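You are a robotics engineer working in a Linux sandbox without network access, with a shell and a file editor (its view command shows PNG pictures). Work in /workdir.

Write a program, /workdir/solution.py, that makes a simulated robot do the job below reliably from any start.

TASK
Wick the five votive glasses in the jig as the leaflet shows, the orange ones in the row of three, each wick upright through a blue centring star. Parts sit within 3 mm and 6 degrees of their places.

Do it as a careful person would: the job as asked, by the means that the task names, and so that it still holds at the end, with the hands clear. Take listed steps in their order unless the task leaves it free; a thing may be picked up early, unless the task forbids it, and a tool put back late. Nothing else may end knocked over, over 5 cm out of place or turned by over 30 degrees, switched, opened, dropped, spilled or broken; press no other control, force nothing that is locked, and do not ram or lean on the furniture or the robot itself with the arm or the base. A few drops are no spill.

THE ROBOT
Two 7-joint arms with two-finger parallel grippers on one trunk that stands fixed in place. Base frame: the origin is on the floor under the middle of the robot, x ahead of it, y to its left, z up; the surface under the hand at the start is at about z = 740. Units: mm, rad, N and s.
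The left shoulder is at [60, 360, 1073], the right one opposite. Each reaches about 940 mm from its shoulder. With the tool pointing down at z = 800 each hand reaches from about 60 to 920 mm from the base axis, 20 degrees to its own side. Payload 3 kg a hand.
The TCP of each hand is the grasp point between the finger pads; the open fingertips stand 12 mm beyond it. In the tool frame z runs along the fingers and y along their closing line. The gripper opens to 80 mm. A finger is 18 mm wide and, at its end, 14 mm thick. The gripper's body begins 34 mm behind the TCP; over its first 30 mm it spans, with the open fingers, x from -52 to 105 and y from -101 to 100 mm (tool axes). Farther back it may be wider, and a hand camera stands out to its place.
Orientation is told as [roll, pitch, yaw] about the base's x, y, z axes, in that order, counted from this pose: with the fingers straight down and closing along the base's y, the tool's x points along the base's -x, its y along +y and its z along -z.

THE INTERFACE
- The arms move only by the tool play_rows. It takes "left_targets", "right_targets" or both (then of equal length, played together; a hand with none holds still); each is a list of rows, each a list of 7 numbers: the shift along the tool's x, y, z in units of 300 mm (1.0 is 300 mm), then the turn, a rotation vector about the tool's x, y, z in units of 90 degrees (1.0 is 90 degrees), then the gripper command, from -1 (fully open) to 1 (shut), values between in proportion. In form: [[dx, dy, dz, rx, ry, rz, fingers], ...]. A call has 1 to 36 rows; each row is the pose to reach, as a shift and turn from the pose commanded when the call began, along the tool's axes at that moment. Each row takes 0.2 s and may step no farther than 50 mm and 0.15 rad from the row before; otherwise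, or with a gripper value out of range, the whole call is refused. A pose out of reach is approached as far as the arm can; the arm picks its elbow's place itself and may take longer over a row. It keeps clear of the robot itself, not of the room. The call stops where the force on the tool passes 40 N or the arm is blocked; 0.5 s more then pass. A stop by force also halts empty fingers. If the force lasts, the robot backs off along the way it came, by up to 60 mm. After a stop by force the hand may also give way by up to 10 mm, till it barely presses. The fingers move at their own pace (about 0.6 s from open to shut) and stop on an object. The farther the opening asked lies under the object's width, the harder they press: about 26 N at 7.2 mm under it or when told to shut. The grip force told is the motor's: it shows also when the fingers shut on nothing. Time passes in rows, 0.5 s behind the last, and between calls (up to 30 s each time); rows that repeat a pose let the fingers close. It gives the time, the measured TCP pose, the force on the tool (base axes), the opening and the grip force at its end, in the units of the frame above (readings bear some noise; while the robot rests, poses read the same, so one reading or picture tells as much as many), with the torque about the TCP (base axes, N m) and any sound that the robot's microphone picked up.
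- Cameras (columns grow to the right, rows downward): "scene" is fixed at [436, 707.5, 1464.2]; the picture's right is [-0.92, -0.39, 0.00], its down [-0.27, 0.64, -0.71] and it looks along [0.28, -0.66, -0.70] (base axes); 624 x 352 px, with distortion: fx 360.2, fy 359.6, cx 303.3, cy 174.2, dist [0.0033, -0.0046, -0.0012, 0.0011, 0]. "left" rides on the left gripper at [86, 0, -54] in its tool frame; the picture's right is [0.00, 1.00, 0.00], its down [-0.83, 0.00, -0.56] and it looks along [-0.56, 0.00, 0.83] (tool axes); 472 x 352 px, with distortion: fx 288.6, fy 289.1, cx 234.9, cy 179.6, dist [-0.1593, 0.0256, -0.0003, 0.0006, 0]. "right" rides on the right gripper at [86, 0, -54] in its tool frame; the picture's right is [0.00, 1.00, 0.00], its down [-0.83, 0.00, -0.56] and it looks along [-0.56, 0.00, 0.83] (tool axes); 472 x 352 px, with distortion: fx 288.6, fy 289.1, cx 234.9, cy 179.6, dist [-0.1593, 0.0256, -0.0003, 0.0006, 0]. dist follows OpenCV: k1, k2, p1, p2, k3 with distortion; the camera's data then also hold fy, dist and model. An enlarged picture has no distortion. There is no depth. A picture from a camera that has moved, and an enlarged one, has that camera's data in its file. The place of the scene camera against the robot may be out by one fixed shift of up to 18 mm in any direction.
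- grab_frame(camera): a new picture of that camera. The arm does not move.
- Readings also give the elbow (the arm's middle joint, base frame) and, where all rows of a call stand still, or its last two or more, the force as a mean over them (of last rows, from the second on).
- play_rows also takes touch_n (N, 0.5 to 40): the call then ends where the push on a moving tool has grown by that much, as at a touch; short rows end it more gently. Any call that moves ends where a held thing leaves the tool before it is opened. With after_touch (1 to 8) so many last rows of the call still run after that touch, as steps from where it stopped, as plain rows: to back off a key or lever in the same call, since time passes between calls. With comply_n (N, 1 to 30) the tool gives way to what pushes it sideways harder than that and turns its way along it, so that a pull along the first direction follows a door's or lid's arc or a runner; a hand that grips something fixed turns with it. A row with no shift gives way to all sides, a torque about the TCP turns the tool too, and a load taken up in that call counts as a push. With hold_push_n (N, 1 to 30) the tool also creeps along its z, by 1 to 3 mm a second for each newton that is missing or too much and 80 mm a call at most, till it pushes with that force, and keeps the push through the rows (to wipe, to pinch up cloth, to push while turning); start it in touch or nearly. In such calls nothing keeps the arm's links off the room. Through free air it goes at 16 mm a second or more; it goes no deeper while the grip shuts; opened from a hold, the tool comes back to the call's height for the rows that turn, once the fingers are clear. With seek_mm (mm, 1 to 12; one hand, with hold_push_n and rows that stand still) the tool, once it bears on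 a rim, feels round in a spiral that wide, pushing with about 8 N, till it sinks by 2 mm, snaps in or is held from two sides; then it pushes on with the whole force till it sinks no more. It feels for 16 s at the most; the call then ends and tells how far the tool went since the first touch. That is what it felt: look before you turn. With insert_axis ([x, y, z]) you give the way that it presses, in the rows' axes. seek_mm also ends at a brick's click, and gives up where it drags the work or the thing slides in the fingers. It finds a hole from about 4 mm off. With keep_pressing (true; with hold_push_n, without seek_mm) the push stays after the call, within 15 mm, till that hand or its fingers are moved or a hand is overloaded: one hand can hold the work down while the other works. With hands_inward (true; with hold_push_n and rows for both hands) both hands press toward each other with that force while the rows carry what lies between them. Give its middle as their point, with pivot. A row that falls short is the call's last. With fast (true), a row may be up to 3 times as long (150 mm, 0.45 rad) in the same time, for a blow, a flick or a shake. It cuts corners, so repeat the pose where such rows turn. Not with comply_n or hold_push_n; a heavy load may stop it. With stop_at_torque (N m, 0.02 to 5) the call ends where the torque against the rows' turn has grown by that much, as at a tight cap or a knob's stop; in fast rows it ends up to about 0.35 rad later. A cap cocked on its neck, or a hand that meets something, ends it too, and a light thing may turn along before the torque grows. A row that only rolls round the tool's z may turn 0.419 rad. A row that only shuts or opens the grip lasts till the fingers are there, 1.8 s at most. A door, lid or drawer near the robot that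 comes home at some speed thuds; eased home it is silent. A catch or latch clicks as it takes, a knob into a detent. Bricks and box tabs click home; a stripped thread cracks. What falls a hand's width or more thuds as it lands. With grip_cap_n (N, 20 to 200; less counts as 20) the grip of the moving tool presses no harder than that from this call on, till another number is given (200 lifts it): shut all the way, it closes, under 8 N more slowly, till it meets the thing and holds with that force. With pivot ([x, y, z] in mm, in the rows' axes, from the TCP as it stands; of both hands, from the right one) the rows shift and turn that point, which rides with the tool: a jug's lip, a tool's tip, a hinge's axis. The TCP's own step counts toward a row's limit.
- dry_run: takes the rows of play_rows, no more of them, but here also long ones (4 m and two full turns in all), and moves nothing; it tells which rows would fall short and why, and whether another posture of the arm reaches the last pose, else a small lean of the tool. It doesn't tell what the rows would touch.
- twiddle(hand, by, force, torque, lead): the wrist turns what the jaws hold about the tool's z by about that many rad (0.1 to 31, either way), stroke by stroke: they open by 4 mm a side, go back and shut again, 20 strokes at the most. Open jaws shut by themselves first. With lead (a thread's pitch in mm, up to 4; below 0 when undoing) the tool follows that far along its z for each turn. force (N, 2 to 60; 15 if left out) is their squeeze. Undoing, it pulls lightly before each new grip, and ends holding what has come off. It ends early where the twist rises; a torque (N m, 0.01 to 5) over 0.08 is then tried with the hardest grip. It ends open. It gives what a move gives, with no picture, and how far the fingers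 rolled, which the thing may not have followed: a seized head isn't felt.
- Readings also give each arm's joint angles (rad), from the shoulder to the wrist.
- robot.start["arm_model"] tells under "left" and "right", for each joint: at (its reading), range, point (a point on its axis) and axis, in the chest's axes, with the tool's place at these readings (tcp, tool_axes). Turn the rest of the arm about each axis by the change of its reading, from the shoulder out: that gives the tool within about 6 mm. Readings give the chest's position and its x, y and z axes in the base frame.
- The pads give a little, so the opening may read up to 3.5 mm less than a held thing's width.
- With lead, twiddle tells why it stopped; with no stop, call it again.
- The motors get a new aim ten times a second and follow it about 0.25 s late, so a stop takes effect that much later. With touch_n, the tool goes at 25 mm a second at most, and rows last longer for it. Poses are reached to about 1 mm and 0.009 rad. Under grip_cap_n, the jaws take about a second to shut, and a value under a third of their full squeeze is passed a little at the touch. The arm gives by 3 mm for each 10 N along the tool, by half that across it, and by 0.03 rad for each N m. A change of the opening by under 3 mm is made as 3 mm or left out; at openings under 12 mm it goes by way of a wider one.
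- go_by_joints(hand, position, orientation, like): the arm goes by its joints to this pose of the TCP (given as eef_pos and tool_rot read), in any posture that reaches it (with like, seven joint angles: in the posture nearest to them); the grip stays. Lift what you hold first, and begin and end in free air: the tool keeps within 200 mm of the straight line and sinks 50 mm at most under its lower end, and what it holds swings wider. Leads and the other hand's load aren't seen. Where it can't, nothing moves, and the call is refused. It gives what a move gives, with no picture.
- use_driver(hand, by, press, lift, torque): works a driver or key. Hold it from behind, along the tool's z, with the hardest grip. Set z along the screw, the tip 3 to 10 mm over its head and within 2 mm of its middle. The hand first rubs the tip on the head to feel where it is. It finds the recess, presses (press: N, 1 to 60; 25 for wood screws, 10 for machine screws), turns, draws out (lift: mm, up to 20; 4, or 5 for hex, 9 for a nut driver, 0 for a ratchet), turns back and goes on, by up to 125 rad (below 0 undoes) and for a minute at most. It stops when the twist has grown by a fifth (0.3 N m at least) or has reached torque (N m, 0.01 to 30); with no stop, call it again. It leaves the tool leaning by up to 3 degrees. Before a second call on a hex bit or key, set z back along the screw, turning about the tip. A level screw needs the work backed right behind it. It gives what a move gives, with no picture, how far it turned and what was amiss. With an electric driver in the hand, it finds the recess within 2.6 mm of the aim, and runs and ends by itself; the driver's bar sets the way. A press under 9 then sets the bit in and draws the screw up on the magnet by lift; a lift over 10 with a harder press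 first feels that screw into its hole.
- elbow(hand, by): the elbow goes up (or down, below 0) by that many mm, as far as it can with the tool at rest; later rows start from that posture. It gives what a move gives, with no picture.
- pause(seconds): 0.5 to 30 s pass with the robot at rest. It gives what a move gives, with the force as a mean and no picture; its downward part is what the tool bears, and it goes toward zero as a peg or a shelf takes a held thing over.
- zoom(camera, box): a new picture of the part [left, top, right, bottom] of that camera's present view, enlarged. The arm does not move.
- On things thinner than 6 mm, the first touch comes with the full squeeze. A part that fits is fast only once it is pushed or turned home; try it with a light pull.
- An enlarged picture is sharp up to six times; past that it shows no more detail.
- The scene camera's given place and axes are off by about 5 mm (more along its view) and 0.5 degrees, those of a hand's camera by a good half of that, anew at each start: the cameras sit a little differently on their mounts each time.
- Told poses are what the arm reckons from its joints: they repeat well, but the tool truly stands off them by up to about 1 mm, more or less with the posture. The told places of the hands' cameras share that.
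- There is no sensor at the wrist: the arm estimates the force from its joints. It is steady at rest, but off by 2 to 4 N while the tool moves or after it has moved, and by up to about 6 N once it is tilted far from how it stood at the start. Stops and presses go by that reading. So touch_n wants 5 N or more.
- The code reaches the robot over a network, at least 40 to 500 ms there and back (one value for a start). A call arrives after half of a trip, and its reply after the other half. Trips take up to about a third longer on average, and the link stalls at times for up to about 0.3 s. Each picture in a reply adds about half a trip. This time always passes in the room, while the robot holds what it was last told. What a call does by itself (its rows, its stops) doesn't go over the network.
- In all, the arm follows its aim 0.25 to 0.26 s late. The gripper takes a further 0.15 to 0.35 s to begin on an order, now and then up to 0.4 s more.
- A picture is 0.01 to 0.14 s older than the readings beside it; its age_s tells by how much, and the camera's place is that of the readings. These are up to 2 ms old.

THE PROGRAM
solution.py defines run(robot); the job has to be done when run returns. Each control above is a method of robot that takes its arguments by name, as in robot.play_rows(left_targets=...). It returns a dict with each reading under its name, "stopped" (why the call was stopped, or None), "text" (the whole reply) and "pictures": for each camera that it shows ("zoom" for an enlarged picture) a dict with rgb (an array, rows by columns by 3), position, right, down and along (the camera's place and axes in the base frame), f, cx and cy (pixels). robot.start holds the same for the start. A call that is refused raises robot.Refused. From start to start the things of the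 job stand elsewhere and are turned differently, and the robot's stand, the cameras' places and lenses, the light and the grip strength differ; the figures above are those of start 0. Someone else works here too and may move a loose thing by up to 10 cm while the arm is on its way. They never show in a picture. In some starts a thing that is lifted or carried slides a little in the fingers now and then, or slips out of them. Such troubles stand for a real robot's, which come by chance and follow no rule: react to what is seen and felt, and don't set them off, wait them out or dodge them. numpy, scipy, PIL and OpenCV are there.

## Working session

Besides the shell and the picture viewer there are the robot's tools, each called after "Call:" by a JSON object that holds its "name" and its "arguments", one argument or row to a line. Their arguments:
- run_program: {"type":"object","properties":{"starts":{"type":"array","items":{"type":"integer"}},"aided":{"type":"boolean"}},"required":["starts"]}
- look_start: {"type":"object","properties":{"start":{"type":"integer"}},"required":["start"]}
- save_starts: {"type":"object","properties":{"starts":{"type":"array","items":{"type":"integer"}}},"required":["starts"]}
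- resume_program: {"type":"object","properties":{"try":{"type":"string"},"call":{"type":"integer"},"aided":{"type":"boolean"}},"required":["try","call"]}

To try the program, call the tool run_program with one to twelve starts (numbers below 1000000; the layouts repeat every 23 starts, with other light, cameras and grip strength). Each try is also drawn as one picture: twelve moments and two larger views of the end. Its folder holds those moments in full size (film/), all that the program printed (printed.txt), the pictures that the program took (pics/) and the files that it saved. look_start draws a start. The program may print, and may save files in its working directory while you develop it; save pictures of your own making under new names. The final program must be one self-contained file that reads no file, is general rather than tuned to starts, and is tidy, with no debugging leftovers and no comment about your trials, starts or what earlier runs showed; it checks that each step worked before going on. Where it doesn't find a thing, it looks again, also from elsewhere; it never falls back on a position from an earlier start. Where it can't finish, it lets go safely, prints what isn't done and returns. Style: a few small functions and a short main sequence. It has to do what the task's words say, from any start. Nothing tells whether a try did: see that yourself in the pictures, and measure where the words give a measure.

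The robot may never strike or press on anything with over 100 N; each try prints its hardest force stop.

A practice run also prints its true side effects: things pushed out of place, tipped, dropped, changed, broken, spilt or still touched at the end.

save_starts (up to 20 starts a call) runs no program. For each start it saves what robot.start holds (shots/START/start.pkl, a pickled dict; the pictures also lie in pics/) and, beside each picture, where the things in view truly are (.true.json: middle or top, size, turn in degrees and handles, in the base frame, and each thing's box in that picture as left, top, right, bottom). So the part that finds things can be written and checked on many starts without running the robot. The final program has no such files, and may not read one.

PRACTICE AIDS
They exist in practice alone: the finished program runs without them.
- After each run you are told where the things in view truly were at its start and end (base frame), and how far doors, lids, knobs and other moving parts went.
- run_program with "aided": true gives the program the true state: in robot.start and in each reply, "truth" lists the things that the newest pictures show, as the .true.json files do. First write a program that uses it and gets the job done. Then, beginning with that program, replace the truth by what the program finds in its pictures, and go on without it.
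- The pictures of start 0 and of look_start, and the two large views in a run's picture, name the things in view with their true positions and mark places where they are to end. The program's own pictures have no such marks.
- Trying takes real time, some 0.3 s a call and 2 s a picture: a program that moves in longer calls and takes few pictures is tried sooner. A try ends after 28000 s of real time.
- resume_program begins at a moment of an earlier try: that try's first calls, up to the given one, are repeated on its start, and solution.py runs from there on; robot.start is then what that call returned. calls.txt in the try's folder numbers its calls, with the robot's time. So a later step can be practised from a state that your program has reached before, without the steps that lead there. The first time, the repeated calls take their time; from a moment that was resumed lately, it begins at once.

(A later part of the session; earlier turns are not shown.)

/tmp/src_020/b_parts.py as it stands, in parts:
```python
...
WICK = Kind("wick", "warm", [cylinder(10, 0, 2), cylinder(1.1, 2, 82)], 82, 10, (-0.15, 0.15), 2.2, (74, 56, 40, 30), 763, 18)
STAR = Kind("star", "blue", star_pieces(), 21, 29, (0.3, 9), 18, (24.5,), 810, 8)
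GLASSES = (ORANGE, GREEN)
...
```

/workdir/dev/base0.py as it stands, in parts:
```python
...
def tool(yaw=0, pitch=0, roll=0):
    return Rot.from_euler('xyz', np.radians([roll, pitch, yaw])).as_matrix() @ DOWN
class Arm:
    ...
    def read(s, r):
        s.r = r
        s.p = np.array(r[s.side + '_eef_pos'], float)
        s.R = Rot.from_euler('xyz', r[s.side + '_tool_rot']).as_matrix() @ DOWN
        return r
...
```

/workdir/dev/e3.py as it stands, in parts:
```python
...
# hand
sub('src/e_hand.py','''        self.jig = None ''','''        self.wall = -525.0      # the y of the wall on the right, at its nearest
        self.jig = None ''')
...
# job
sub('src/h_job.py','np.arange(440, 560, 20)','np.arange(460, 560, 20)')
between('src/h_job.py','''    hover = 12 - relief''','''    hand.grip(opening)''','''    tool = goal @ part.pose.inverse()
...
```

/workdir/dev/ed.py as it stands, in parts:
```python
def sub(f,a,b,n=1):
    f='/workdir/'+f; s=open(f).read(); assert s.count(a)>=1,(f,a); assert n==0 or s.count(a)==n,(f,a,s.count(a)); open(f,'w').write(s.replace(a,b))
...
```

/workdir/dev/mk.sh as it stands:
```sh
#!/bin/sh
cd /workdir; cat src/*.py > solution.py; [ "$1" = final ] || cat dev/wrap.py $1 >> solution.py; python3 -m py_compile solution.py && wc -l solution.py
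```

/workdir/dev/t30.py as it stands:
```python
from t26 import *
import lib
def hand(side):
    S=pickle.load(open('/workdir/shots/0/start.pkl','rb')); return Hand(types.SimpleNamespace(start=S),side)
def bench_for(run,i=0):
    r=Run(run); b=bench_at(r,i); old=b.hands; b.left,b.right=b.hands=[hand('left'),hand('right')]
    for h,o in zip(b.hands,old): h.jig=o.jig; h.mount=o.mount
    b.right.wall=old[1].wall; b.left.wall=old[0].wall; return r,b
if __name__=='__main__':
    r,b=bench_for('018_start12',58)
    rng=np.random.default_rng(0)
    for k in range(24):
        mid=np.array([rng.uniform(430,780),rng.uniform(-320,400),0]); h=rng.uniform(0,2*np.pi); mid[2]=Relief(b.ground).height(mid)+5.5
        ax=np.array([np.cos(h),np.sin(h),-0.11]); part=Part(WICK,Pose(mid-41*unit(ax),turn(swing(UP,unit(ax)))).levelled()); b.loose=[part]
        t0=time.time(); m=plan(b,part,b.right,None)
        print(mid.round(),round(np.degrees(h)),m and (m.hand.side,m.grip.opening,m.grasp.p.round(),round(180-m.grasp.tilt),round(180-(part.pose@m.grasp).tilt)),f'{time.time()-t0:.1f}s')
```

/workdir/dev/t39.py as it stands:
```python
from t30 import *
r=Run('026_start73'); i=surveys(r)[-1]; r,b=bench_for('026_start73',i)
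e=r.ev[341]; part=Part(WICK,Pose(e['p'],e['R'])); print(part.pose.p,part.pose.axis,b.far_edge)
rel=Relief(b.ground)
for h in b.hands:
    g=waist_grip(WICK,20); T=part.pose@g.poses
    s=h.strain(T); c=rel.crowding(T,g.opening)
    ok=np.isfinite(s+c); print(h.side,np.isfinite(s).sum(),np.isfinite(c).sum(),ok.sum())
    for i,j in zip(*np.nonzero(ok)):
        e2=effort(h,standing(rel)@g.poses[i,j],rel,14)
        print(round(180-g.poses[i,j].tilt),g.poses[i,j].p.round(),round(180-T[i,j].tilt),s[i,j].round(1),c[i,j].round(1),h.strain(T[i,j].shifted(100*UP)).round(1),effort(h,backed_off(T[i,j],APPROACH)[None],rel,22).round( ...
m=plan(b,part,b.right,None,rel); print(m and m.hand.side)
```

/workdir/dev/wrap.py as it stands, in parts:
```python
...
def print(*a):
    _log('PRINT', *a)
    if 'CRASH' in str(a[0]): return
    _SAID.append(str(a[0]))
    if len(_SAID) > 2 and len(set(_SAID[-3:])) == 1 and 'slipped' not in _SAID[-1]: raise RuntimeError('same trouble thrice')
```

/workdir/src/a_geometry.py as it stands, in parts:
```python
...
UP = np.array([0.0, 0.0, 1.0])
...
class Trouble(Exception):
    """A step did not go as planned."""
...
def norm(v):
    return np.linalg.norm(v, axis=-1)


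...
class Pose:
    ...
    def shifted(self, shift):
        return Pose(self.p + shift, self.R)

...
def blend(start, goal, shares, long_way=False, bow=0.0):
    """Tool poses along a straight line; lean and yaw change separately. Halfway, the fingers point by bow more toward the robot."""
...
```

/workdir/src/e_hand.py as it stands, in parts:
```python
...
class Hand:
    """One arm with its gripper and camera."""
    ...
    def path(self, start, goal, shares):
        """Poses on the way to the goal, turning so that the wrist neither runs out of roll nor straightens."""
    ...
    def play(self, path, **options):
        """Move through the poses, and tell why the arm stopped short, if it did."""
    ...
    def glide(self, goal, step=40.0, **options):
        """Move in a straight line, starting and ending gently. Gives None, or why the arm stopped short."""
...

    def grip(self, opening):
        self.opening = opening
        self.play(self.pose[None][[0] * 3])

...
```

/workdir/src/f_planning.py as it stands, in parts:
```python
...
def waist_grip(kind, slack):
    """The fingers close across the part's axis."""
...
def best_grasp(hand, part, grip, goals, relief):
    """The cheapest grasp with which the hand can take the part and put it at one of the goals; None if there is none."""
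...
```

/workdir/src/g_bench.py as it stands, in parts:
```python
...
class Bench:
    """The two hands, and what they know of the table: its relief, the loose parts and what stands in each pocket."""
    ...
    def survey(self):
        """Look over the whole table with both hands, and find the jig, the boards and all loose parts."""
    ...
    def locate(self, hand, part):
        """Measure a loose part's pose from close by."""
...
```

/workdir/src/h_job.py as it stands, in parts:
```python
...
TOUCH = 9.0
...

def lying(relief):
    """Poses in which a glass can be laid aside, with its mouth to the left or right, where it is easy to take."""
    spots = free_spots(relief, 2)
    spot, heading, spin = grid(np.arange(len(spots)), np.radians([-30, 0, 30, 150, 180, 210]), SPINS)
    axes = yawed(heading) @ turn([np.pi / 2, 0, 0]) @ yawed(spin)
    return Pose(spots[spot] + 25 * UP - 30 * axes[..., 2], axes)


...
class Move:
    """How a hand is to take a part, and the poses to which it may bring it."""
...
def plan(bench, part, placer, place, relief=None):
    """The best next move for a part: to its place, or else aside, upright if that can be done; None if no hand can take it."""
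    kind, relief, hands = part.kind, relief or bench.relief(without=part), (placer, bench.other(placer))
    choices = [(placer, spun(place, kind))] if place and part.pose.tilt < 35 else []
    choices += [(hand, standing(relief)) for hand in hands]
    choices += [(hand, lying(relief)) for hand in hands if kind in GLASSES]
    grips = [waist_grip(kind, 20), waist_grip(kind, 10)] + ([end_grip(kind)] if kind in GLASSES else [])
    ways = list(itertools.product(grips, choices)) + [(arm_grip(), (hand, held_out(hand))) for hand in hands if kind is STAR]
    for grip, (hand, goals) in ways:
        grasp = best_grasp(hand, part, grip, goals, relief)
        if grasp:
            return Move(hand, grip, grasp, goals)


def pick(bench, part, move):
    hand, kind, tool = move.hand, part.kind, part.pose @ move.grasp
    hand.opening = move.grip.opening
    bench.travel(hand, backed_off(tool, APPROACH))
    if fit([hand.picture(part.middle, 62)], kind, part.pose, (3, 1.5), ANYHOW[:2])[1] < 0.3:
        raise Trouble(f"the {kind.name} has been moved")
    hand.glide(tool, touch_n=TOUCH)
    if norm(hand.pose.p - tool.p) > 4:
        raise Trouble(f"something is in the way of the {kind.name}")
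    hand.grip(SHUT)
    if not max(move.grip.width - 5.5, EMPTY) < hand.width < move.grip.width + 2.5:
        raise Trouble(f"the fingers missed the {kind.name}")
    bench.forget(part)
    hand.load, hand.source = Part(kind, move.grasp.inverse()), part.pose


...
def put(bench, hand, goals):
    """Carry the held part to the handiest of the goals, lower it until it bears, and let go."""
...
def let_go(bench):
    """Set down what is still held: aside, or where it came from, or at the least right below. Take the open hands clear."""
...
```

```bash
cd /workdir && cat dev/ed.py && python3 - <<'EOF'
import sys; sys.path.insert(0,'dev')
from ed import *
f='src/h_job.py'
s=open(f).read()
def rep(a,b):
    global s
    assert s.count(a)==1,a
    s=s.replace(a,b)
rep('''def lying(relief):
    """Poses in which a glass can be laid aside, with its mouth to the left or right, where it is easy to take."""''','''def lying(relief, kind):
    """Poses in which a part can be laid aside, with its top to the left or right, where it is easy to take."""''')
rep("spots[spot] + 25 * UP - 30 * axes[..., 2]","spots[spot] + kind.radius * UP - kind.height / 2 * axes[..., 2]")
rep("[(hand, lying(relief)) for hand in hands if kind in GLASSES]","[(hand, lying(relief, kind)) for hand in hands if kind is not STAR]")
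rep('''    hand.glide(tool, touch_n=TOUCH)
    if norm(hand.pose.p - tool.p) > 4:''','''    deeper = 3 * (kind is WICK and part.pose.tilt > 60)     # a lying stem is so low that the fingertips have to touch down
    hand.glide(tool.shifted(-deeper * UP), touch_n=TOUCH)
    if norm(hand.pose.p - tool.p) > 4 + deeper:''')
open(f,'w').write(s)
EOF
cd dev && python3 t39.py | tail -1 && python3 t30.py
```

```text
def sub(f,a,b,n=1):
    f='/workdir/'+f; s=open(f).read(); assert s.count(a)>=1,(f,a); assert n==0 or s.count(a)==n,(f,a,s.count(a)); open(f,'w').write(s.replace(a,b))
def between(f,a,b,new):
    f='/workdir/'+f; s=open(f).read(); i=s.index(a); j=s.index(b,i) if b else len(s); open(f,'w').write(s[:i]+new+s[j:])
left
[ 653. -126.  760.] 15 ('right', 22.2, array([-11.,   0.,  44.]), 70, 26) 0.1s
[436. 266. 746.] 329 ('right', 22.2, array([-12.,   0.,  58.]), 80, 16) 0.1s
[642. 205. 775.] 196 ('right', 22.2, array([-8., -2., 43.]), 70, 30) 0.1s
[757. 267. 760.] 1 ('left', 22.2, array([-9.,  0., 30.]), 90, 6) 0.1s
[ 730. -296.  760.] 263 ('right', 22.2, array([-12.,   0.,  56.]), 90, 6) 0.1s
[491. 301. 746.] 195 ('right', 22.2, array([-12.,   0.,  58.]), 80, 16) 0.1s
[535. -16. 746.] 10 ('right', 22.2, array([-9.,  0., 30.]), 90, 6) 0.2s
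[473. 163. 746.] 233 ('right', 22.2, array([-12.,   0.,  56.]), 90, 6) 0.1s
[645. -44. 775.] 359 ('right', 22.2, array([-11.,   0.,  44.]), 70, 26) 0.1s
[773. 174. 746.] 234 None 0.3s
[671. -40. 775.] 49 ('left', 22.2, array([-10.,   0.,  36.]), 60, 36) 0.1s
[683.  58. 775.] 112 ('left', 22.2, array([-11.,   0.,  44.]), 70, 26) 0.1s
[600. 320. 760.] 336 ('left', 22.2, array([-11.,   0.,  44.]), 70, 26) 0.1s
[555.  92. 775.] 116 ('right', 22.2, array([-10.,   3.,  62.]), 60, 39) 0.1s
[638. -77. 775.] 141 ('right', 22.2, array([-12.,   0.,  58.]), 80, 16) 0.1s
[ 742. -156.  760.] 224 ('right', 22.2, array([-12.,   0.,  58.]), 80, 16) 0.1s
[459. 280. 746.] 283 ('right', 22.2, array([-11.,   0.,  44.]), 70, 26) 0.1s
[514. 311. 760.] 21 ('left', 22.2, array([-11.,   0.,  44.]), 70, 26) 0.2s
[ 548. -212.  760.] 162 None 0.4s
[ 709. -154.  760.] 19 ('right', 22.2, array([-12.,   0.,  58.]), 80, 16) 0.1s
[ 572. -177.  760.] 33 ('right', 22.2, array([-11.,   0.,  44.]), 70, 26) 0.1s
[ 633. -105.  760.] 242 ('right', 22.2, array([-11.,   0.,  44.]), 70, 26) 0.1s
[500. 358. 746.] 131 None 0.5s
[467. 133. 746.] 334 ('right', 22.2, array([-12.,   0.,  58.]), 80, 16) 0.1s
```

```bash
cd /workdir && cat dev/x_up.py && dev/mk.sh dev/x_up.py
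```

```text
_MAXREC = 10
_run1 = _run
def _run(robot):
    for side in ('left', 'right'):
        h = Hand(robot, side); h.opening = min(h.width + 12, 80); h.move(h.pose.shifted(max(0, 980 - h.pose.p[2]) * UP))
        robot.start = {**robot.start, **robot.pause(seconds=0.5), 'pictures': {**robot.grab_frame(camera='left')['pictures'], **robot.grab_frame(camera='right')['pictures']}}
    _run1(robot)
1294 solution.py
```

Call:
{"name": "resume_program", "arguments": {
  "try": "026_start77",
  "call": 777,
  "aided": true
}}

```text
start 77: the program ran to its end; ended at 2231 s after 468 calls; force stops 0; side effects: none; picture: runs/027_start77/film.png
truly, at the start (base frame, mm): wicking jig middle [628.0, 65.0, 755.0], turned -90.0 degrees; votive glass middle [749.0, 334.0, 784.0], turned 83.0 degrees; votive wick middle [758.0, -133.0, 792.0], turned 90.0 degrees; wick centring star middle [700.0, -130.0, 765.0], turned -178.0 degrees; votive glass middle [674.0, 385.0, 784.0], turned -80.0 degrees; votive wick middle [758.0, -179.0, 792.0], turned 90.0 degrees; wick centring star middle [674.0, -225.0, 765.0], turned -90.0 degrees; votive glass middle [652.0, 311.0, 784.0], turned -90.0 degrees; votive wick middle [758.0, -225.0, 792.0], turned 90.0 degrees; wick centring star middle [674.0, -300.0, 764.0], turned -90.0 degrees; votive glass middle [770.0, 462.0, 784.0], turned 54.0 degrees; votive wick middle [758.0, -271.0, 792.0], turned 90.0 degrees; wick centring star middle [481.0, -86.0, 750.0], turned -39.0 degrees; votive glass middle [447.0, 347.0, 765.0], turned 91.0 degrees; votive wick middle [758.0, -317.0, 792.0], turned 90.0 degrees; wick centring star middle [581.0, -185.0, 764.0], turned 43.0 degrees
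truly, at the end (base frame, mm): wicking jig middle [628.0, 65.0, 755.0], turned -90.0 degrees; votive glass middle [664.0, -29.0, 786.0], turned 29.0 degrees; votive wick middle [664.0, -29.0, 803.0], turned 96.0 degrees; wick centring star middle [585.0, 22.0, 820.0], turned 30.0 degrees; votive glass middle [665.0, 65.0, 786.0], turned -111.0 degrees; votive wick middle [664.0, 66.0, 803.0], turned 105.0 degrees; wick centring star middle [670.0, -28.0, 820.0], turned -90.0 degrees; votive glass middle [664.0, 159.0, 786.0], turned -85.0 degrees; votive wick middle [588.0, 112.0, 803.0], turned 109.0 degrees; wick centring star middle [594.0, 112.0, 820.0], turned -90.0 degrees; votive glass middle [588.0, 18.0, 786.0], turned -42.0 degrees; votive wick middle [665.0, 158.0, 803.0], turned 82.0 degrees; wick centring star middle [663.0, 154.0, 820.0], turned 150.0 degrees; votive glass middle [588.0, 112.0, 786.0], turned -101.0 degrees; votive wick middle [587.0, 18.0, 803.0], turned 174.0 degrees; wick centring star middle [662.0, 61.0, 820.0], turned 150.0 degrees
```

```bash
cd /workdir; dev/sd 027_start77; grep -A6 "PICK right wick\|PICK left wick" runs/027_start77/log.txt | grep -v "fit#\|go_b" | head -8 | sed -e 's/  */ /g' | cut -c1-190
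```

```text
[122] L n=15 w[671 -130 757]/90 s[625 -70 782]/179
[380] HAND_OVER right
[465] All five glasses are wicked.
[465] END cpu 55 min elbow -369.0
[191 1750s] PICK right wick 2/22 [666.7 -88.4 755.8] ax[ 10.5 -99.5 -0.2] yaw96.0 tool [ 674.4 -162. 767.6] ax[ -0. 0.2 -100. ] yaw-84.0 theta 90
[192 1752s] . play r 7 [686.3, -150.4, 854.2] [ -2. 2. 127.] w 22.0 F [0.6, 0.1, 0.5] q [ 0.3 0.6 0. 1.8 -0.1 0.7 -1.8] 
[193 1754s] . play r 6 [674.8, -162.2, 811.7] [ 0. -0. 96.] w 22.0 F [-0.3, 0.6, 0.1] q [ 0.3 0.7 -0. 1.8 0. 0.7 -1.4] 
[195 1757s] . play r 4 [674.8, -161.8, 766.2] [ 0. -0. 96.] w 22.0 F [0.7, 0.2, 3.7] q [ 0.3 0.8 -0. 1.8 0. 0.6 -1.4] {'touch_n': 9.0} 
[196 1759s] . play r 3 [674.0, -161.1, 766.2] [ 0. -0. 96.] w 1.2 F [0.9, -0.1, 3.4] q [ 0.3 0.8 -0. 1.8 0. 0.6 -1.4] 
[196 1759s] PUT right 72 goals [460. 40. 740.] ax[ 0. 0. 100.] yaw0.0
--
[217 1794s] PICK right wick 2/22 [459.7 40.4 738.6] ax[ -0.1 -0. 100. ] yaw-150.0 tool [459.6 40.3 812.6] ax[ 0.1 0. -100. ] yaw-90.0 theta 0
```

Call:
{"name": "resume_program", "arguments": {
  "try": "026_start73",
  "call": 598,
  "aided": true
}}

```text
start 73: the program ran to its end; ended at 2721 s after 727 calls; force stops 1, the hardest at 40 N; side effects: none; picture: runs/028_start73/film.png
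truly, at the start (base frame, mm): wicking jig middle [628.0, 115.0, 755.0], turned -90.0 degrees; votive glass middle [732.0, 397.0, 784.0], turned -88.0 degrees; votive wick middle [758.0, -83.0, 792.0], turned 90.0 degrees; wick centring star middle [809.0, -141.0, 755.0], turned -170.0 degrees; votive glass middle [755.0, 475.0, 784.0], turned -13.0 degrees; votive wick middle [758.0, -129.0, 792.0], turned 90.0 degrees; wick centring star middle [663.0, -92.0, 764.0], turned 114.0 degrees; votive glass middle [751.0, 225.0, 765.0], turned 179.0 degrees; votive wick middle [758.0, -175.0, 792.0], turned 90.0 degrees; wick centring star middle [701.0, -230.0, 765.0], turned 117.0 degrees; votive glass middle [628.0, 528.0, 784.0], turned -153.0 degrees; votive wick middle [758.0, -221.0, 792.0], turned 90.0 degrees; wick centring star middle [584.0, -135.0, 764.0], turned -90.0 degrees; votive glass middle [513.0, 381.0, 784.0], turned 44.0 degrees; votive wick middle [758.0, -267.0, 792.0], turned 90.0 degrees; wick centring star middle [570.0, -255.0, 764.0], turned -76.0 degrees
truly, at the end (base frame, mm): wicking jig middle [628.0, 115.0, 755.0], turned -90.0 degrees; votive glass middle [664.0, 115.0, 786.0], turned 155.0 degrees; votive wick middle [663.0, 210.0, 803.0], turned -168.0 degrees; wick centring star middle [593.0, 68.0, 820.0], turned -89.0 degrees; votive glass middle [664.0, 21.0, 786.0], turned -78.0 degrees; votive wick middle [587.0, 68.0, 803.0], turned 117.0 degrees; wick centring star middle [661.0, 17.0, 820.0], turned 151.0 degrees; votive glass middle [663.0, 209.0, 786.0], turned 143.0 degrees; votive wick middle [663.0, 21.0, 803.0], turned 102.0 degrees; wick centring star middle [585.0, 158.0, 820.0], turned 150.0 degrees;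 votive glass middle [588.0, 162.0, 786.0], turned 180.0 degrees; votive wick middle [663.0, 116.0, 803.0], turned 31.0 degrees; wick centring star middle [661.0, 121.0, 820.0], turned 30.0 degrees; votive glass middle [588.0, 68.0, 786.0], turned -80.0 degrees; votive wick middle [588.0, 162.0, 803.0], turned 117.0 degrees; wick centring star middle [660.0, 214.0, 820.0], turned 30.0 degrees
```

```bash
cd /workdir; dev/sd 028_start73 220; grep -B7 -A4 "STOP.*40 N\|STOP.*force" runs/028_start73/log.txt | grep -v "fit#\|recog" | head -24 | sed -e 's/  */ /g' | cut -c1-230
```

```text
[115] L n=15 w[694 139 774]/96 s[808 -135 754]/18
[479]  play r 4 [451.9, 105.8, 753.0] [0 -6 61] w 22.6 F [-0.4, 0.5, 1.0] {'touch_n': 9.0} STOP stopped in row 4 (right hand): the force on the tool passed its limit at 40 N (the readings are from after the stop); the co
[724] All five glasses are wicked.
[724] END cpu 76 min elbow -356.1
[473 2222s] . go_b r 0 [470.9, 124.6, 895.0] [ -2. 1. 156.] w 79.8 F [1.5, -0.6, 0.1] q [ 0.8 0.5 0.1 1.9 -0.1 0.7 -1.8] 
[474 2224s] . play r 9 [488.1, 131.8, 894.7] [ 0. 6. -150.] w 79.8 F [0.2, -0.5, 0.1] q [ 0.6 0.5 0.3 1.9 -0.3 0.7 -2.6] 
[475 2224s] PICK right wick 2/22 [479.4 155.7 749.5] ax[-48.5 -86.7 -11.3] yaw60.8 tool [451.6 106. 755.1] ax[ 5.5 9.8 -99.4] yaw-119.2 theta 90
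[476 2229s] . play r 12 [468.5, 116.9, 846.8] [ -6. 0. 135.] w 22.6 F [0.6, -0.7, 0.4] q [ 0.8 0.5 0. 2. -0.1 0.5 -1.5] 
[477 2232s] . play r 12 [448.6, 101.1, 799.5] [ 0. -6. 61.] w 22.6 F [0.7, -0.6, 1.2] q [ 1. 0.6 -0.2 2.1 0.3 0.4 -0.4] 
[479 2236s] . play r 4 [451.9, 105.8, 753.0] [ 0. -6. 61.] w 22.6 F [-0.4, 0.5, 1.0] q [ 1. 0.7 -0.1 2. 0.3 0.3 -0.4] {'touch_n': 9.0} STOP stopped in row 4 (right hand): the force on the tool passed its limit at 40 N (the reading
[480 2238s] . play r 3 [451.9, 105.8, 753.1] [ 0. -6. 61.] w 1.1 F [-0.9, 0.5, 1.0] q [ 1. 0.7 -0.1 2. 0.3 0.3 -0.4] 
[480 2238s] PUT right 96 goals [460. 40. 740.] ax[ 0. 0. 100.] yaw0.0
[481 2240s] . play r 4 [451.1, 106.3, 830.1] [ 0. -6. 61.] w 1.1 F [0.9, -0.6, -0.5] q [ 1.1 0.5 -0.2 2.1 0.3 0.5 -0.4] 
[482 2243s] . play r 10 [453.6, 33.9, 830.5] [-28. 38. 82.] w 1.1 F [4.8, -1.2, -0.8] q [ 1.5 0.7 -0.6 2. -0.5 1. -0.3] 
```

```bash
cd /workdir && python3 - <<'EOF'
import sys; sys.path.insert(0,'dev')
from ed import *
sub('src/h_job.py','''    deeper = 3 * (kind is WICK and part.pose.tilt > 60)     # a lying stem is so low that the fingertips have to touch down
    hand.glide(tool.shifted(-deeper * UP), touch_n=TOUCH)
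    if norm(hand.pose.p - tool.p) > 4 + deeper:
        raise Trouble(f"something is in the way of the {kind.name}")
''','''    hand.glide(tool, touch_n=TOUCH)
    if norm(hand.pose.p - tool.p) > 4:
        raise Trouble(f"something is in the way of the {kind.name}")
    if kind is WICK and part.pose.tilt > 60:    # a lying stem is so low that the fingertips have to touch down
        hand.glide(tool.shifted(-3 * UP), 0.5, touch_n=TOUCH)
''')
EOF
dev/mk.sh dev/x_up.py
```

```text
1295 solution.py
```

Call:
{"name": "resume_program", "arguments": {
  "try": "026_start78",
  "call": 525,
  "aided": true
}}

```text
start 78: the program ran to its end; ended at 2015 s after 693 calls; force stops 1, the hardest at 40 N; side effects: none; picture: runs/029_start78/film.png
truly, at the start (base frame, mm): wicking jig middle [628.0, 15.0, 755.0], turned -90.0 degrees; votive glass middle [775.0, 236.0, 784.0], turned -177.0 degrees; votive wick middle [758.0, -183.0, 792.0], turned 90.0 degrees; wick centring star middle [698.0, -241.0, 764.0], turned -60.0 degrees; votive glass middle [702.0, 403.0, 784.0], turned -111.0 degrees; votive wick middle [758.0, -229.0, 792.0], turned 90.0 degrees; wick centring star middle [810.0, -311.0, 755.0], turned -159.0 degrees; votive glass middle [676.0, 216.0, 784.0], turned 52.0 degrees; votive wick middle [758.0, -275.0, 792.0], turned 90.0 degrees; wick centring star middle [687.0, -327.0, 764.0], turned 50.0 degrees; votive glass middle [705.0, 327.0, 784.0], turned 101.0 degrees; votive wick middle [758.0, -321.0, 792.0], turned 90.0 degrees; wick centring star middle [563.0, -296.0, 764.0], turned 81.0 degrees; votive glass middle [569.0, 263.0, 784.0], turned 23.0 degrees; votive wick middle [758.0, -367.0, 792.0], turned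 90.0 degrees; wick centring star middle [467.0, -174.0, 750.0], turned 20.0 degrees
truly, at the end (base frame, mm): wicking jig middle [628.0, 15.0, 755.0], turned -90.0 degrees; votive glass middle [665.0, -79.0, 786.0], turned 133.0 degrees; votive wick middle [664.0, 109.0, 803.0], turned 97.0 degrees; wick centring star middle [593.0, 62.0, 820.0], turned -89.0 degrees; votive glass middle [664.0, 15.0, 786.0], turned -140.0 degrees; votive wick middle [664.0, 15.0, 803.0], turned 102.0 degrees; wick centring star middle [594.0, -31.0, 820.0], turned -90.0 degrees; votive glass middle [665.0, 109.0, 786.0], turned 26.0 degrees; votive wick middle [664.0, -79.0, 803.0], turned 110.0 degrees; wick centring star middle [662.0, -83.0, 820.0], turned 150.0 degrees; votive glass middle [589.0, -32.0, 786.0], turned 64.0 degrees; votive wick middle [588.0, -32.0, 803.0], turned -179.0 degrees; wick centring star middle [661.0, 11.0, 820.0], turned 150.0 degrees; votive glass middle [588.0, 62.0, 786.0], turned -3.0 degrees; votive wick middle [588.0, 62.0, 803.0], turned 143.0 degrees; wick centring star middle [661.0, 105.0, 820.0], turned 151.0 degrees
```

```bash
cd /workdir; dev/sd 029_start78 420; grep -B4 -A2 "STOP.*40 N\|STOP.*force" runs/029_start78/log.txt | grep -v "fit#\|recog" | head -24 | sed -e 's/  */ /g' | cut -c1-520
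```

```text
[329] L n=14 w[717 -348 759]/94 s[809 -306 751]/22
[405]  play r 3 [703.7, -356.3, 766.5] [0 -3 35] w 16.7 F [1.2, -0.6, 0.7] STOP stopped in row 1 (right hand): the force on the tool passed its limit at 40 N (the readings are from after the stop); the commanded pose is now the measured one
[405] the fingers missed the wick
[447] L n=6 w[717 -346 762]/86 s[809 -306 752]/22
[690] All five glasses are wicked.
[690] END cpu 129 min elbow -385.9
[401 1551s] . play r 3 [701.5, -357.6, 813.2] [ 0. -4. 34.] w 22.1 F [0.0, -0.1, -0.2] q [-0.1 0.6 0.1 1.9 -0. 0.6 -0.6] 
[403 1553s] . play r 4 [703.7, -356.4, 767.3] [-0. -4. 34.] w 22.1 F [-0.1, 1.0, 1.3] q [-0.1 0.7 0.1 1.9 -0. 0.5 -0.6] {'touch_n': 9.0} 
[404 1555s] . play r 8 [703.8, -356.4, 766.5] [-0. -3. 35.] w 22.3 F [-1.3, 1.1, 5.5] q [-0.1 0.7 0.1 1.9 -0. 0.5 -0.6] {'touch_n': 9.0} 
[405 1556s] . play r 3 [703.7, -356.3, 766.5] [ 0. -3. 35.] w 16.7 F [1.2, -0.6, 0.7] q [-0.1 0.7 0.1 1.8 -0. 0.5 -0.6] STOP stopped in row 1 (right hand): the force on the tool passed its limit at 40 N (the readings are from after the stop); the commanded pose is now the measured one
[405 1556s] !! TROUBLE in pick the fingers missed the wick
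[405 1556s] !! TROUBLE in advance the fingers missed the wick
```

```bash
cd /workdir && python3 - <<'EOF'
import sys; sys.path.insert(0,'dev')
from ed import *
sub('src/h_job.py','''        hand.glide(tool.shifted(-3 * UP), 0.5, touch_n=TOUCH)
''','''        hand.touch_down(3)
''')
sub('src/e_hand.py','''    def grip(self, opening):''','''    def touch_down(self, depth):
        """Sink slowly by depth, then ease off by as much as the hand was held back."""
        goal = self.pose.shifted(-depth * UP)
        self.play(blend(self.pose, goal, np.linspace(0.1, 1, 10)))
        self.play(self.pose[None].shifted(self.pose.p - goal.p + 0.2 * UP))

    def grip(self, opening):''')
EOF
cat > dev/x_ly.py <<'EOF'

_MAXREC = 10
def _run(robot):
    for side in ('left', 'right'):
        h = Hand(robot, side); h.opening = min(h.width + 12, 80); h.move(h.pose.shifted(max(0, 980 - h.pose.p[2]) * UP))
        robot.start = {**robot.start, **robot.pause(seconds=0.5), 'pictures': {**robot.grab_frame(camera='left')['pictures'], **robot.grab_frame(camera='right')['pictures']}}
    bench = Bench(robot); let_go(bench); bench.survey()
    for k in range(4):
        part = [p for p in bench.loose if p.kind is WICK and p.pose.tilt > 60][0]
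        hand = bench.right
        bench.locate(hand, part)
        relief = bench.relief(without=part); grip = waist_grip(WICK, 20); goals = lying(relief, WICK)
        goals = goals[np.arange(len(goals.p)) % 144 // 24 == (0, 2, 4, 5)[k]]
        move = Move(hand, grip, best_grasp(hand, part, grip, goals, relief), goals)
        try: pick(bench, part, move); put(bench, hand, goals)
        except Trouble as e: print(e); let_go(bench); bench.survey()
    let_go(bench)
EOF
dev/mk.sh dev/x_ly.py
```

```text
1310 solution.py
```

Call:
{"name": "resume_program", "arguments": {
  "try": "026_start78",
  "call": 525,
  "aided": true
}}

```text
start 78: the program ran to its end; ended at 1222 s after 205 calls; force stops 0; side effects: none; picture: runs/030_start78/film.png
truly, at the start (base frame, mm): wicking jig middle [628.0, 15.0, 755.0], turned -90.0 degrees; votive glass middle [775.0, 236.0, 784.0], turned -177.0 degrees; votive wick middle [758.0, -183.0, 792.0], turned 90.0 degrees; wick centring star middle [698.0, -241.0, 764.0], turned -60.0 degrees; votive glass middle [702.0, 403.0, 784.0], turned -111.0 degrees; votive wick middle [758.0, -229.0, 792.0], turned 90.0 degrees; wick centring star middle [810.0, -311.0, 755.0], turned -159.0 degrees; votive glass middle [676.0, 216.0, 784.0], turned 52.0 degrees; votive wick middle [758.0, -275.0, 792.0], turned 90.0 degrees; wick centring star middle [687.0, -327.0, 764.0], turned 50.0 degrees; votive glass middle [705.0, 327.0, 784.0], turned 101.0 degrees; votive wick middle [758.0, -321.0, 792.0], turned 90.0 degrees; wick centring star middle [563.0, -296.0, 764.0], turned 81.0 degrees; votive glass middle [569.0, 263.0, 784.0], turned 23.0 degrees; votive wick middle [758.0, -367.0, 792.0],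 turned 90.0 degrees; wick centring star middle [467.0, -174.0, 750.0], turned 20.0 degrees
truly, at the end (base frame, mm): wicking jig middle [628.0, 15.0, 755.0], turned -90.0 degrees; votive glass middle [665.0, -79.0, 786.0], turned 133.0 degrees; votive wick middle [664.0, 109.0, 803.0], turned 97.0 degrees; wick centring star middle [698.0, -241.0, 764.0], turned -60.0 degrees; votive glass middle [665.0, 15.0, 786.0], turned -140.0 degrees; votive wick middle [664.0, 15.0, 803.0], turned 103.0 degrees; wick centring star middle [810.0, -312.0, 755.0], turned -159.0 degrees; votive glass middle [665.0, 109.0, 786.0], turned 26.0 degrees; votive wick middle [664.0, -79.0, 803.0], turned 110.0 degrees; wick centring star middle [637.0, -235.0, 764.0], turned 84.0 degrees; votive glass middle [589.0, -32.0, 786.0], turned 64.0 degrees; votive wick middle [460.0, -38.0, 746.0], turned 34.0 degrees; wick centring star middle [563.0, -296.0, 764.0], turned 81.0 degrees; votive glass middle [589.0, 62.0, 786.0], turned -2.0 degrees; wick centring star middle [467.0, -174.0, 750.0], turned 20.0 degrees; wick board middle [658.0, -275.0, 747.0], turned -90.0 degrees
```

```bash
cd /workdir; dev/sd 030_start78 220; grep -A8 "PICK" runs/030_start78/log.txt | grep "PICK\|r 10 \|r 1 \|r 3 \|PUT" | sed -e 's/ q \[[^]]*\]//' -e 's/  */ /g' | cut -c1-170
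```

```text
[96] L n=15 w[717 -347 759]/94 s[808 -306 752]/22
[202] END cpu 35 min elbow -402.9
[109 1064s] PICK right wick 2/22 [ 750.8 -324.1 761. ] ax[-82.3 -56.5 -6.4] yaw34.5 tool [ 725.7 -341.4 768. ] ax[ 5.3 3.6 -99.8] yaw-145.5 theta 90
[114 1075s] . play r 10 [726.0, -341.8, 766.2] [ 0. -4. 35.] w 22.1 F [-1.5, -0.9, 7.1] 
[115 1076s] . play r 1 [725.9, -341.8, 766.2] [ 0. -4. 35.] w 22.1 F [-0.8, -0.7, 2.8] 
[116 1078s] . play r 3 [725.9, -341.8, 766.4] [ 0. -4. 35.] w 1.1 F [-1.2, -0.7, 2.5] 
[116 1078s] PUT right 48 goals [480.5 75.5 750. ] ax[-50. -86.6 0. ] yaw-30.0
[135 1107s] PICK right wick 2/22 [481.4 74.2 750.4] ax[-51.1 -85.3 -10.5] yaw59.1 tool [465.5 47.8 756.2] ax[ 5.4 9. -99.5] yaw-120.9 theta 90
[140 1117s] . play r 10 [465.3, 48.3, 753.5] [ 0. -6. 59.] w 22.3 F [-0.5, 0.1, 0.3] 
[141 1118s] . play r 1 [465.3, 48.3, 753.5] [ 0. -6. 59.] w 22.3 F [-0.5, 0.1, 0.3] 
[142 1120s] . play r 3 [465.1, 48.7, 753.6] [ 0. -6. 59.] w 1.3 F [-0.3, 1.9, -0.2] 
[142 1120s] PUT right 48 goals [439.5 75.5 750. ] ax[ 50. -86.6 0. ] yaw30.0
[158 1144s] PICK right wick 2/22 [441.3 74.3 750.7] ax[ 48.6 -86.8 -10.5] yaw119.2 tool [456.4 47.5 756.5] ax[ -5.1 9.2 -99.4] yaw119.2 theta 90
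[159 1148s] . play r 10 [496.6, 52.4, 858.6] [ 3. -3. 133.] w 22.1 F [-0.4, -0.6, 1.0] 
[160 1150s] . play r 10 [483.6, 49.7, 838.7] [ 5. 0. 67.] w 22.1 F [-0.1, 0.1, 1.7] 
[161 1153s] . play r 10 [470.3, 45.8, 820.0] [4. 3. 1.] w 22.1 F [0.4, -0.2, 0.8] 
[163 1156s] . play r 10 [458.1, 42.7, 801.3] [ -0. 6. -61.] w 22.1 F [0.8, 0.1, 0.4] 
[166 1161s] . play r 10 [457.4, 47.5, 754.0] [ 0. 6. -61.] w 22.1 F [0.3, -1.1, -0.1] 
[185 1192s] PICK right wick 2/22 [460. -2.5 750.2] ax[ 0.2 99.5 -9.7] yaw-90.1 tool [460.1 29.8 755.9] ax[ -0.1 -26.8 -96.3] yaw-90.1 theta 80
[188 1199s] . play r 3 [460.1, 42.3, 798.3] [-0. 15. 90.] w 21.8 F [-0.5, -1.2, 1.2] 
[191 1204s] . play r 10 [459.8, 30.0, 753.9] [-0. 15. 90.] w 21.8 F [-0.1, -1.5, 1.5] 
[192 1204s] . play r 1 [459.8, 29.9, 753.9] [-0. 15. 90.] w 21.8 F [-0.1, -1.6, 0.5] 
[193 1206s] . play r 3 [459.8, 30.0, 753.9] [-0. 15. 90.] w 1.3 F [0.2, -1.4, 0.3] 
```

```bash
cd /workdir && dev/mk.sh final && awk 'length>125 {print FILENAME":"FNR": "length}' src/*.py | wc -l; awk 'length>130 {print FILENAME":"FNR": "length}' src/*.py | tr '\n' ' '; python3 - <<'EOF'
import ast,re,collections
s=open('/workdir/solution.py').read(); t=ast.parse(s)
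names=collections.Counter(re.findall(r'[A-Za-z_][A-Za-z_0-9]*',s))
defs=[n.name for n in ast.walk(t) if isinstance(n,(ast.FunctionDef,ast.ClassDef))]+[x.id for n in t.body if isinstance(n,ast.Assign) for tt in n.targets for x in ast.walk(tt) if isinstance(x,ast.Name)]
print('\nonce:',[d for d in defs if names[d]<2]); print('twice:',[d for d in defs if names[d]==2])
print(len([n for n in ast.walk(t) if isinstance(n,ast.FunctionDef)]),'functions; longest',sorted([(n.end_lineno-n.lineno+1,n.name) for n in ast.walk(t) if isinstance(n,ast.FunctionDef)])[-8:])
print('nodoc',[n.name for n in ast.walk(t) if isinstance(n,ast.FunctionDef) and not ast.get_docstring(n) and n.end_lineno-n.lineno>2])
EOF
```

```text
1190 solution.py
19
src/a_geometry.py:114: 132 src/b_parts.py:39: 140 src/c_vision.py:75: 136 src/d_finding.py:46: 135 src/d_finding.py:123: 136 src/d_finding.py:124: 138 src/e_hand.py:37: 133 src/e_hand.py:104: 133 src/g_bench.py:113: 134 src/h_job.py:146: 137 src/h_job.py:193: 136 
once: ['run', '__matmul__', '__getitem__']
twice: ['star_pieces', 'View', 'silhouette', 'features', 'trace', 'mouth_evidence', 'find_parts', 'showing', 'find_at', 'end_grip', 'arm_grip', 'best_grasp', 'viewpoints', 'Bench', 'table_colour', 'spun', 'held_out', 'hand_over', 'fetch', 'placer_for', 'advance', 'stand_up', 'levelled', 'square_elbow', 'wiggle', 'touch_down', 'crowding', 'forget', 'rise', 'survey', 'map_ground', 'search', 'locate', 'inspect', 'misses', 'FINGER', 'WAX', 'NOT_AT_ALL', 'FINGER_POINTS', 'SURVEY']
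127 functions; longest [(17, 'advance'), (17, 'posture'), (17, 'silhouette'), (18, '__init__'), (18, 'viewpoints'), (19, 'survey'), (22, 'features'), (27, 'fit')]
nodoc ['slab', 'star_pieces', 'pick', 'run', '__init__', 'layers', 'gauge', '__init__', 'note', '__init__', '__init__', 'moved', 'misses']
```

```bash
cd /workdir && awk 'length>120' src/*.py | wc -l
```

```text
36
```

```bash
cd /workdir && cp solution.py /tmp/before.py && awk 'length>120 {print substr(FILENAME,5,1)":"FNR":"$0}' src/*.py
```

```text
a:114:    """Tool poses along a straight line; lean and yaw change separately. Halfway, the fingers point by bow more toward the robot."""
b:39:ORANGE = Kind("orange glass", "orange", [np.r_[circle(23.3, 0), cylinder(24.8, 1.6, 59.8)]], 60, 25, (0.52, 9), 50, (42, 30, 18), 756.5, 28)
b:41:WICK = Kind("wick", "warm", [cylinder(10, 0, 2), cylinder(1.1, 2, 82)], 82, 10, (-0.15, 0.15), 2.2, (74, 56, 40, 30), 763, 18)
c:75:        strength = np.minimum(norm(middle - left), norm(middle - right)) * np.maximum(dot(unit(middle - left), unit(middle - right)), 0)
c:178:                                   for view, scale, (points, normals, pixels, _) in zip(views, scales, traces)] + [0.1 * x])
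d:46:        return [Pose(middle - length * way, turn(swing(UP, way))) for way in (axis, -axis) if way[2] > -0.5 for length in (41, 31, 51)]
d:76:            strengths.append(np.mean([sample(lines, view.project(points + step * axis)) for step in range(-28, 36, 7)], axis=0))
d:94:    """All that looks like a part of this kind over these points of the ground, as (part, quality), the clearest first."""
d:96:        groups = find_stems(views, ground + 41 * UP, [UP]) + find_stems(views, ground + 6 * UP, circle(1, 0, 24)[:12])[:3]
d:123:    starts = [place.shifted(11 * way) for way in ways[::2]] if kind is WICK else guesses(kind, place.p + (kind.height / 2 + 8) * UP)[:6]
d:124:    starts += [Pose(place.p + 4 * UP - 0.12 * kind.height * way, turn(0.006 * kind.height * np.cross(UP, way)) @ place.R) for way in ways]
e:19:        self.crossing = abs(REST["left" if side == "right" else "right"][1]) - 230      # how far it may go past the middle
e:22:        self.told_mount = self.mount = self.pose.inverse() @ Pose(np.array(self.lens["position"]), lens_axes.as_matrix())
e:37:        """With the elbow up: the span from shoulder to wrist, how far out the elbow stands, and the wrist's twist, bend and roll."""
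e:52:        return span, elbow, twist, np.arctan2(dot(forearm, outward), dot(forearm, z)), wrap(roll - np.mean(self.roll_range))
e:59:        spares = np.array([(outward + self.crossing) / 30, (self.wall - outmost - 133) / 30, (705 - span) / 70, (span - 280) / 60,
e:62:        return np.where(spares.min(axis=0) > 0, 2 * np.sum(np.maximum(1 - spares, 0) ** 2, axis=0) + 0.03 * roll ** 2, np.inf)
e:68:            return np.abs(np.diff(self.posture(poses)[-1])).sum() + np.minimum(self.strain(poses), 30).mean() + 2 * way[1]
e:104:            self.note(self.robot.go_by_joints(hand=self.side, position=self.pose.p.tolist(), orientation=angles.tolist(), like=like))
e:117:        self.play(self.pose[None][[0] * len(shifts)].shifted(shifts), hold_push_n=12, insert_axis=(-UP @ self.pose.R).tolist())
f:12:FINGER_POINTS = np.r_[block([-9, 0, 9], [0, 7, 14], [12]), block([-10, 10], [0, 18], [-5]), block([-12, 12], [25], [-23])]
f:80:    pitch, height, back = grid(np.radians(np.arange(-steepest, steepest + 1, 10)), kind.grips, np.arange(0, shallowest + 1, 3))
f:103:    """The cheapest grasp with which the hand can take the part and put it at one of the goals; None if there is none."""
f:115:        cost = costs[index] + np.min(effort(hand, goals @ grip.poses[index], relief, grip.width + RELEASE), initial=np.inf)
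g:113:        """The table with the jig and the boards, the leaflet and the tub behind them, and the cloth on their right, and the walls."""
g:114:        self.far_edge, self.left.wall, self.right.wall = boards[0].p[0] + 140, boards[0].p[1] + 995, 350 - boards[0].p[1]
g:133:        """Find the parts of a kind in the views. While any is missing, look closer: at doubtful places, then everywhere."""
g:139:                    self.collect(self.look(self.left if place[1] > 0 else self.right, place, 120, 3, 260), kind, place, 125)
h:54:    """The best next move for a part: to its place, or else aside, upright if that can be done; None if no hand can take it."""
h:60:    ways = list(itertools.product(grips, choices)) + [(arm_grip(), (hand, held_out(hand))) for hand in hands if kind is STAR]
h:118:    pick(bench, Part(STAR, star), Move(taker, grip, grip.poses[0, np.argmin(np.where(parallel, taker.strain(tools), np.inf))]))
h:146:    piles = [[other for other in pile[::-1] if other and other not in parts] for pile in bench.stacks + [[part] for part in bench.loose]]
h:156:    """Set down what is still held: aside, or where it came from, or at the least right below. Take the open hands clear."""
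h:193:    parts = parts or sorted((part for part in bench.loose if part.kind is kind), key=lambda part: part.pose.tilt + 0.1 * part.pose.p[0])
h:201:    """Make one move toward having all glasses stand, before the jig fills and hems them in. True if no more can be done."""
h:202:    return not any(shift(bench, part, bench.left) for part in bench.loose if part.kind in GLASSES and part.pose.tilt > 35)
```

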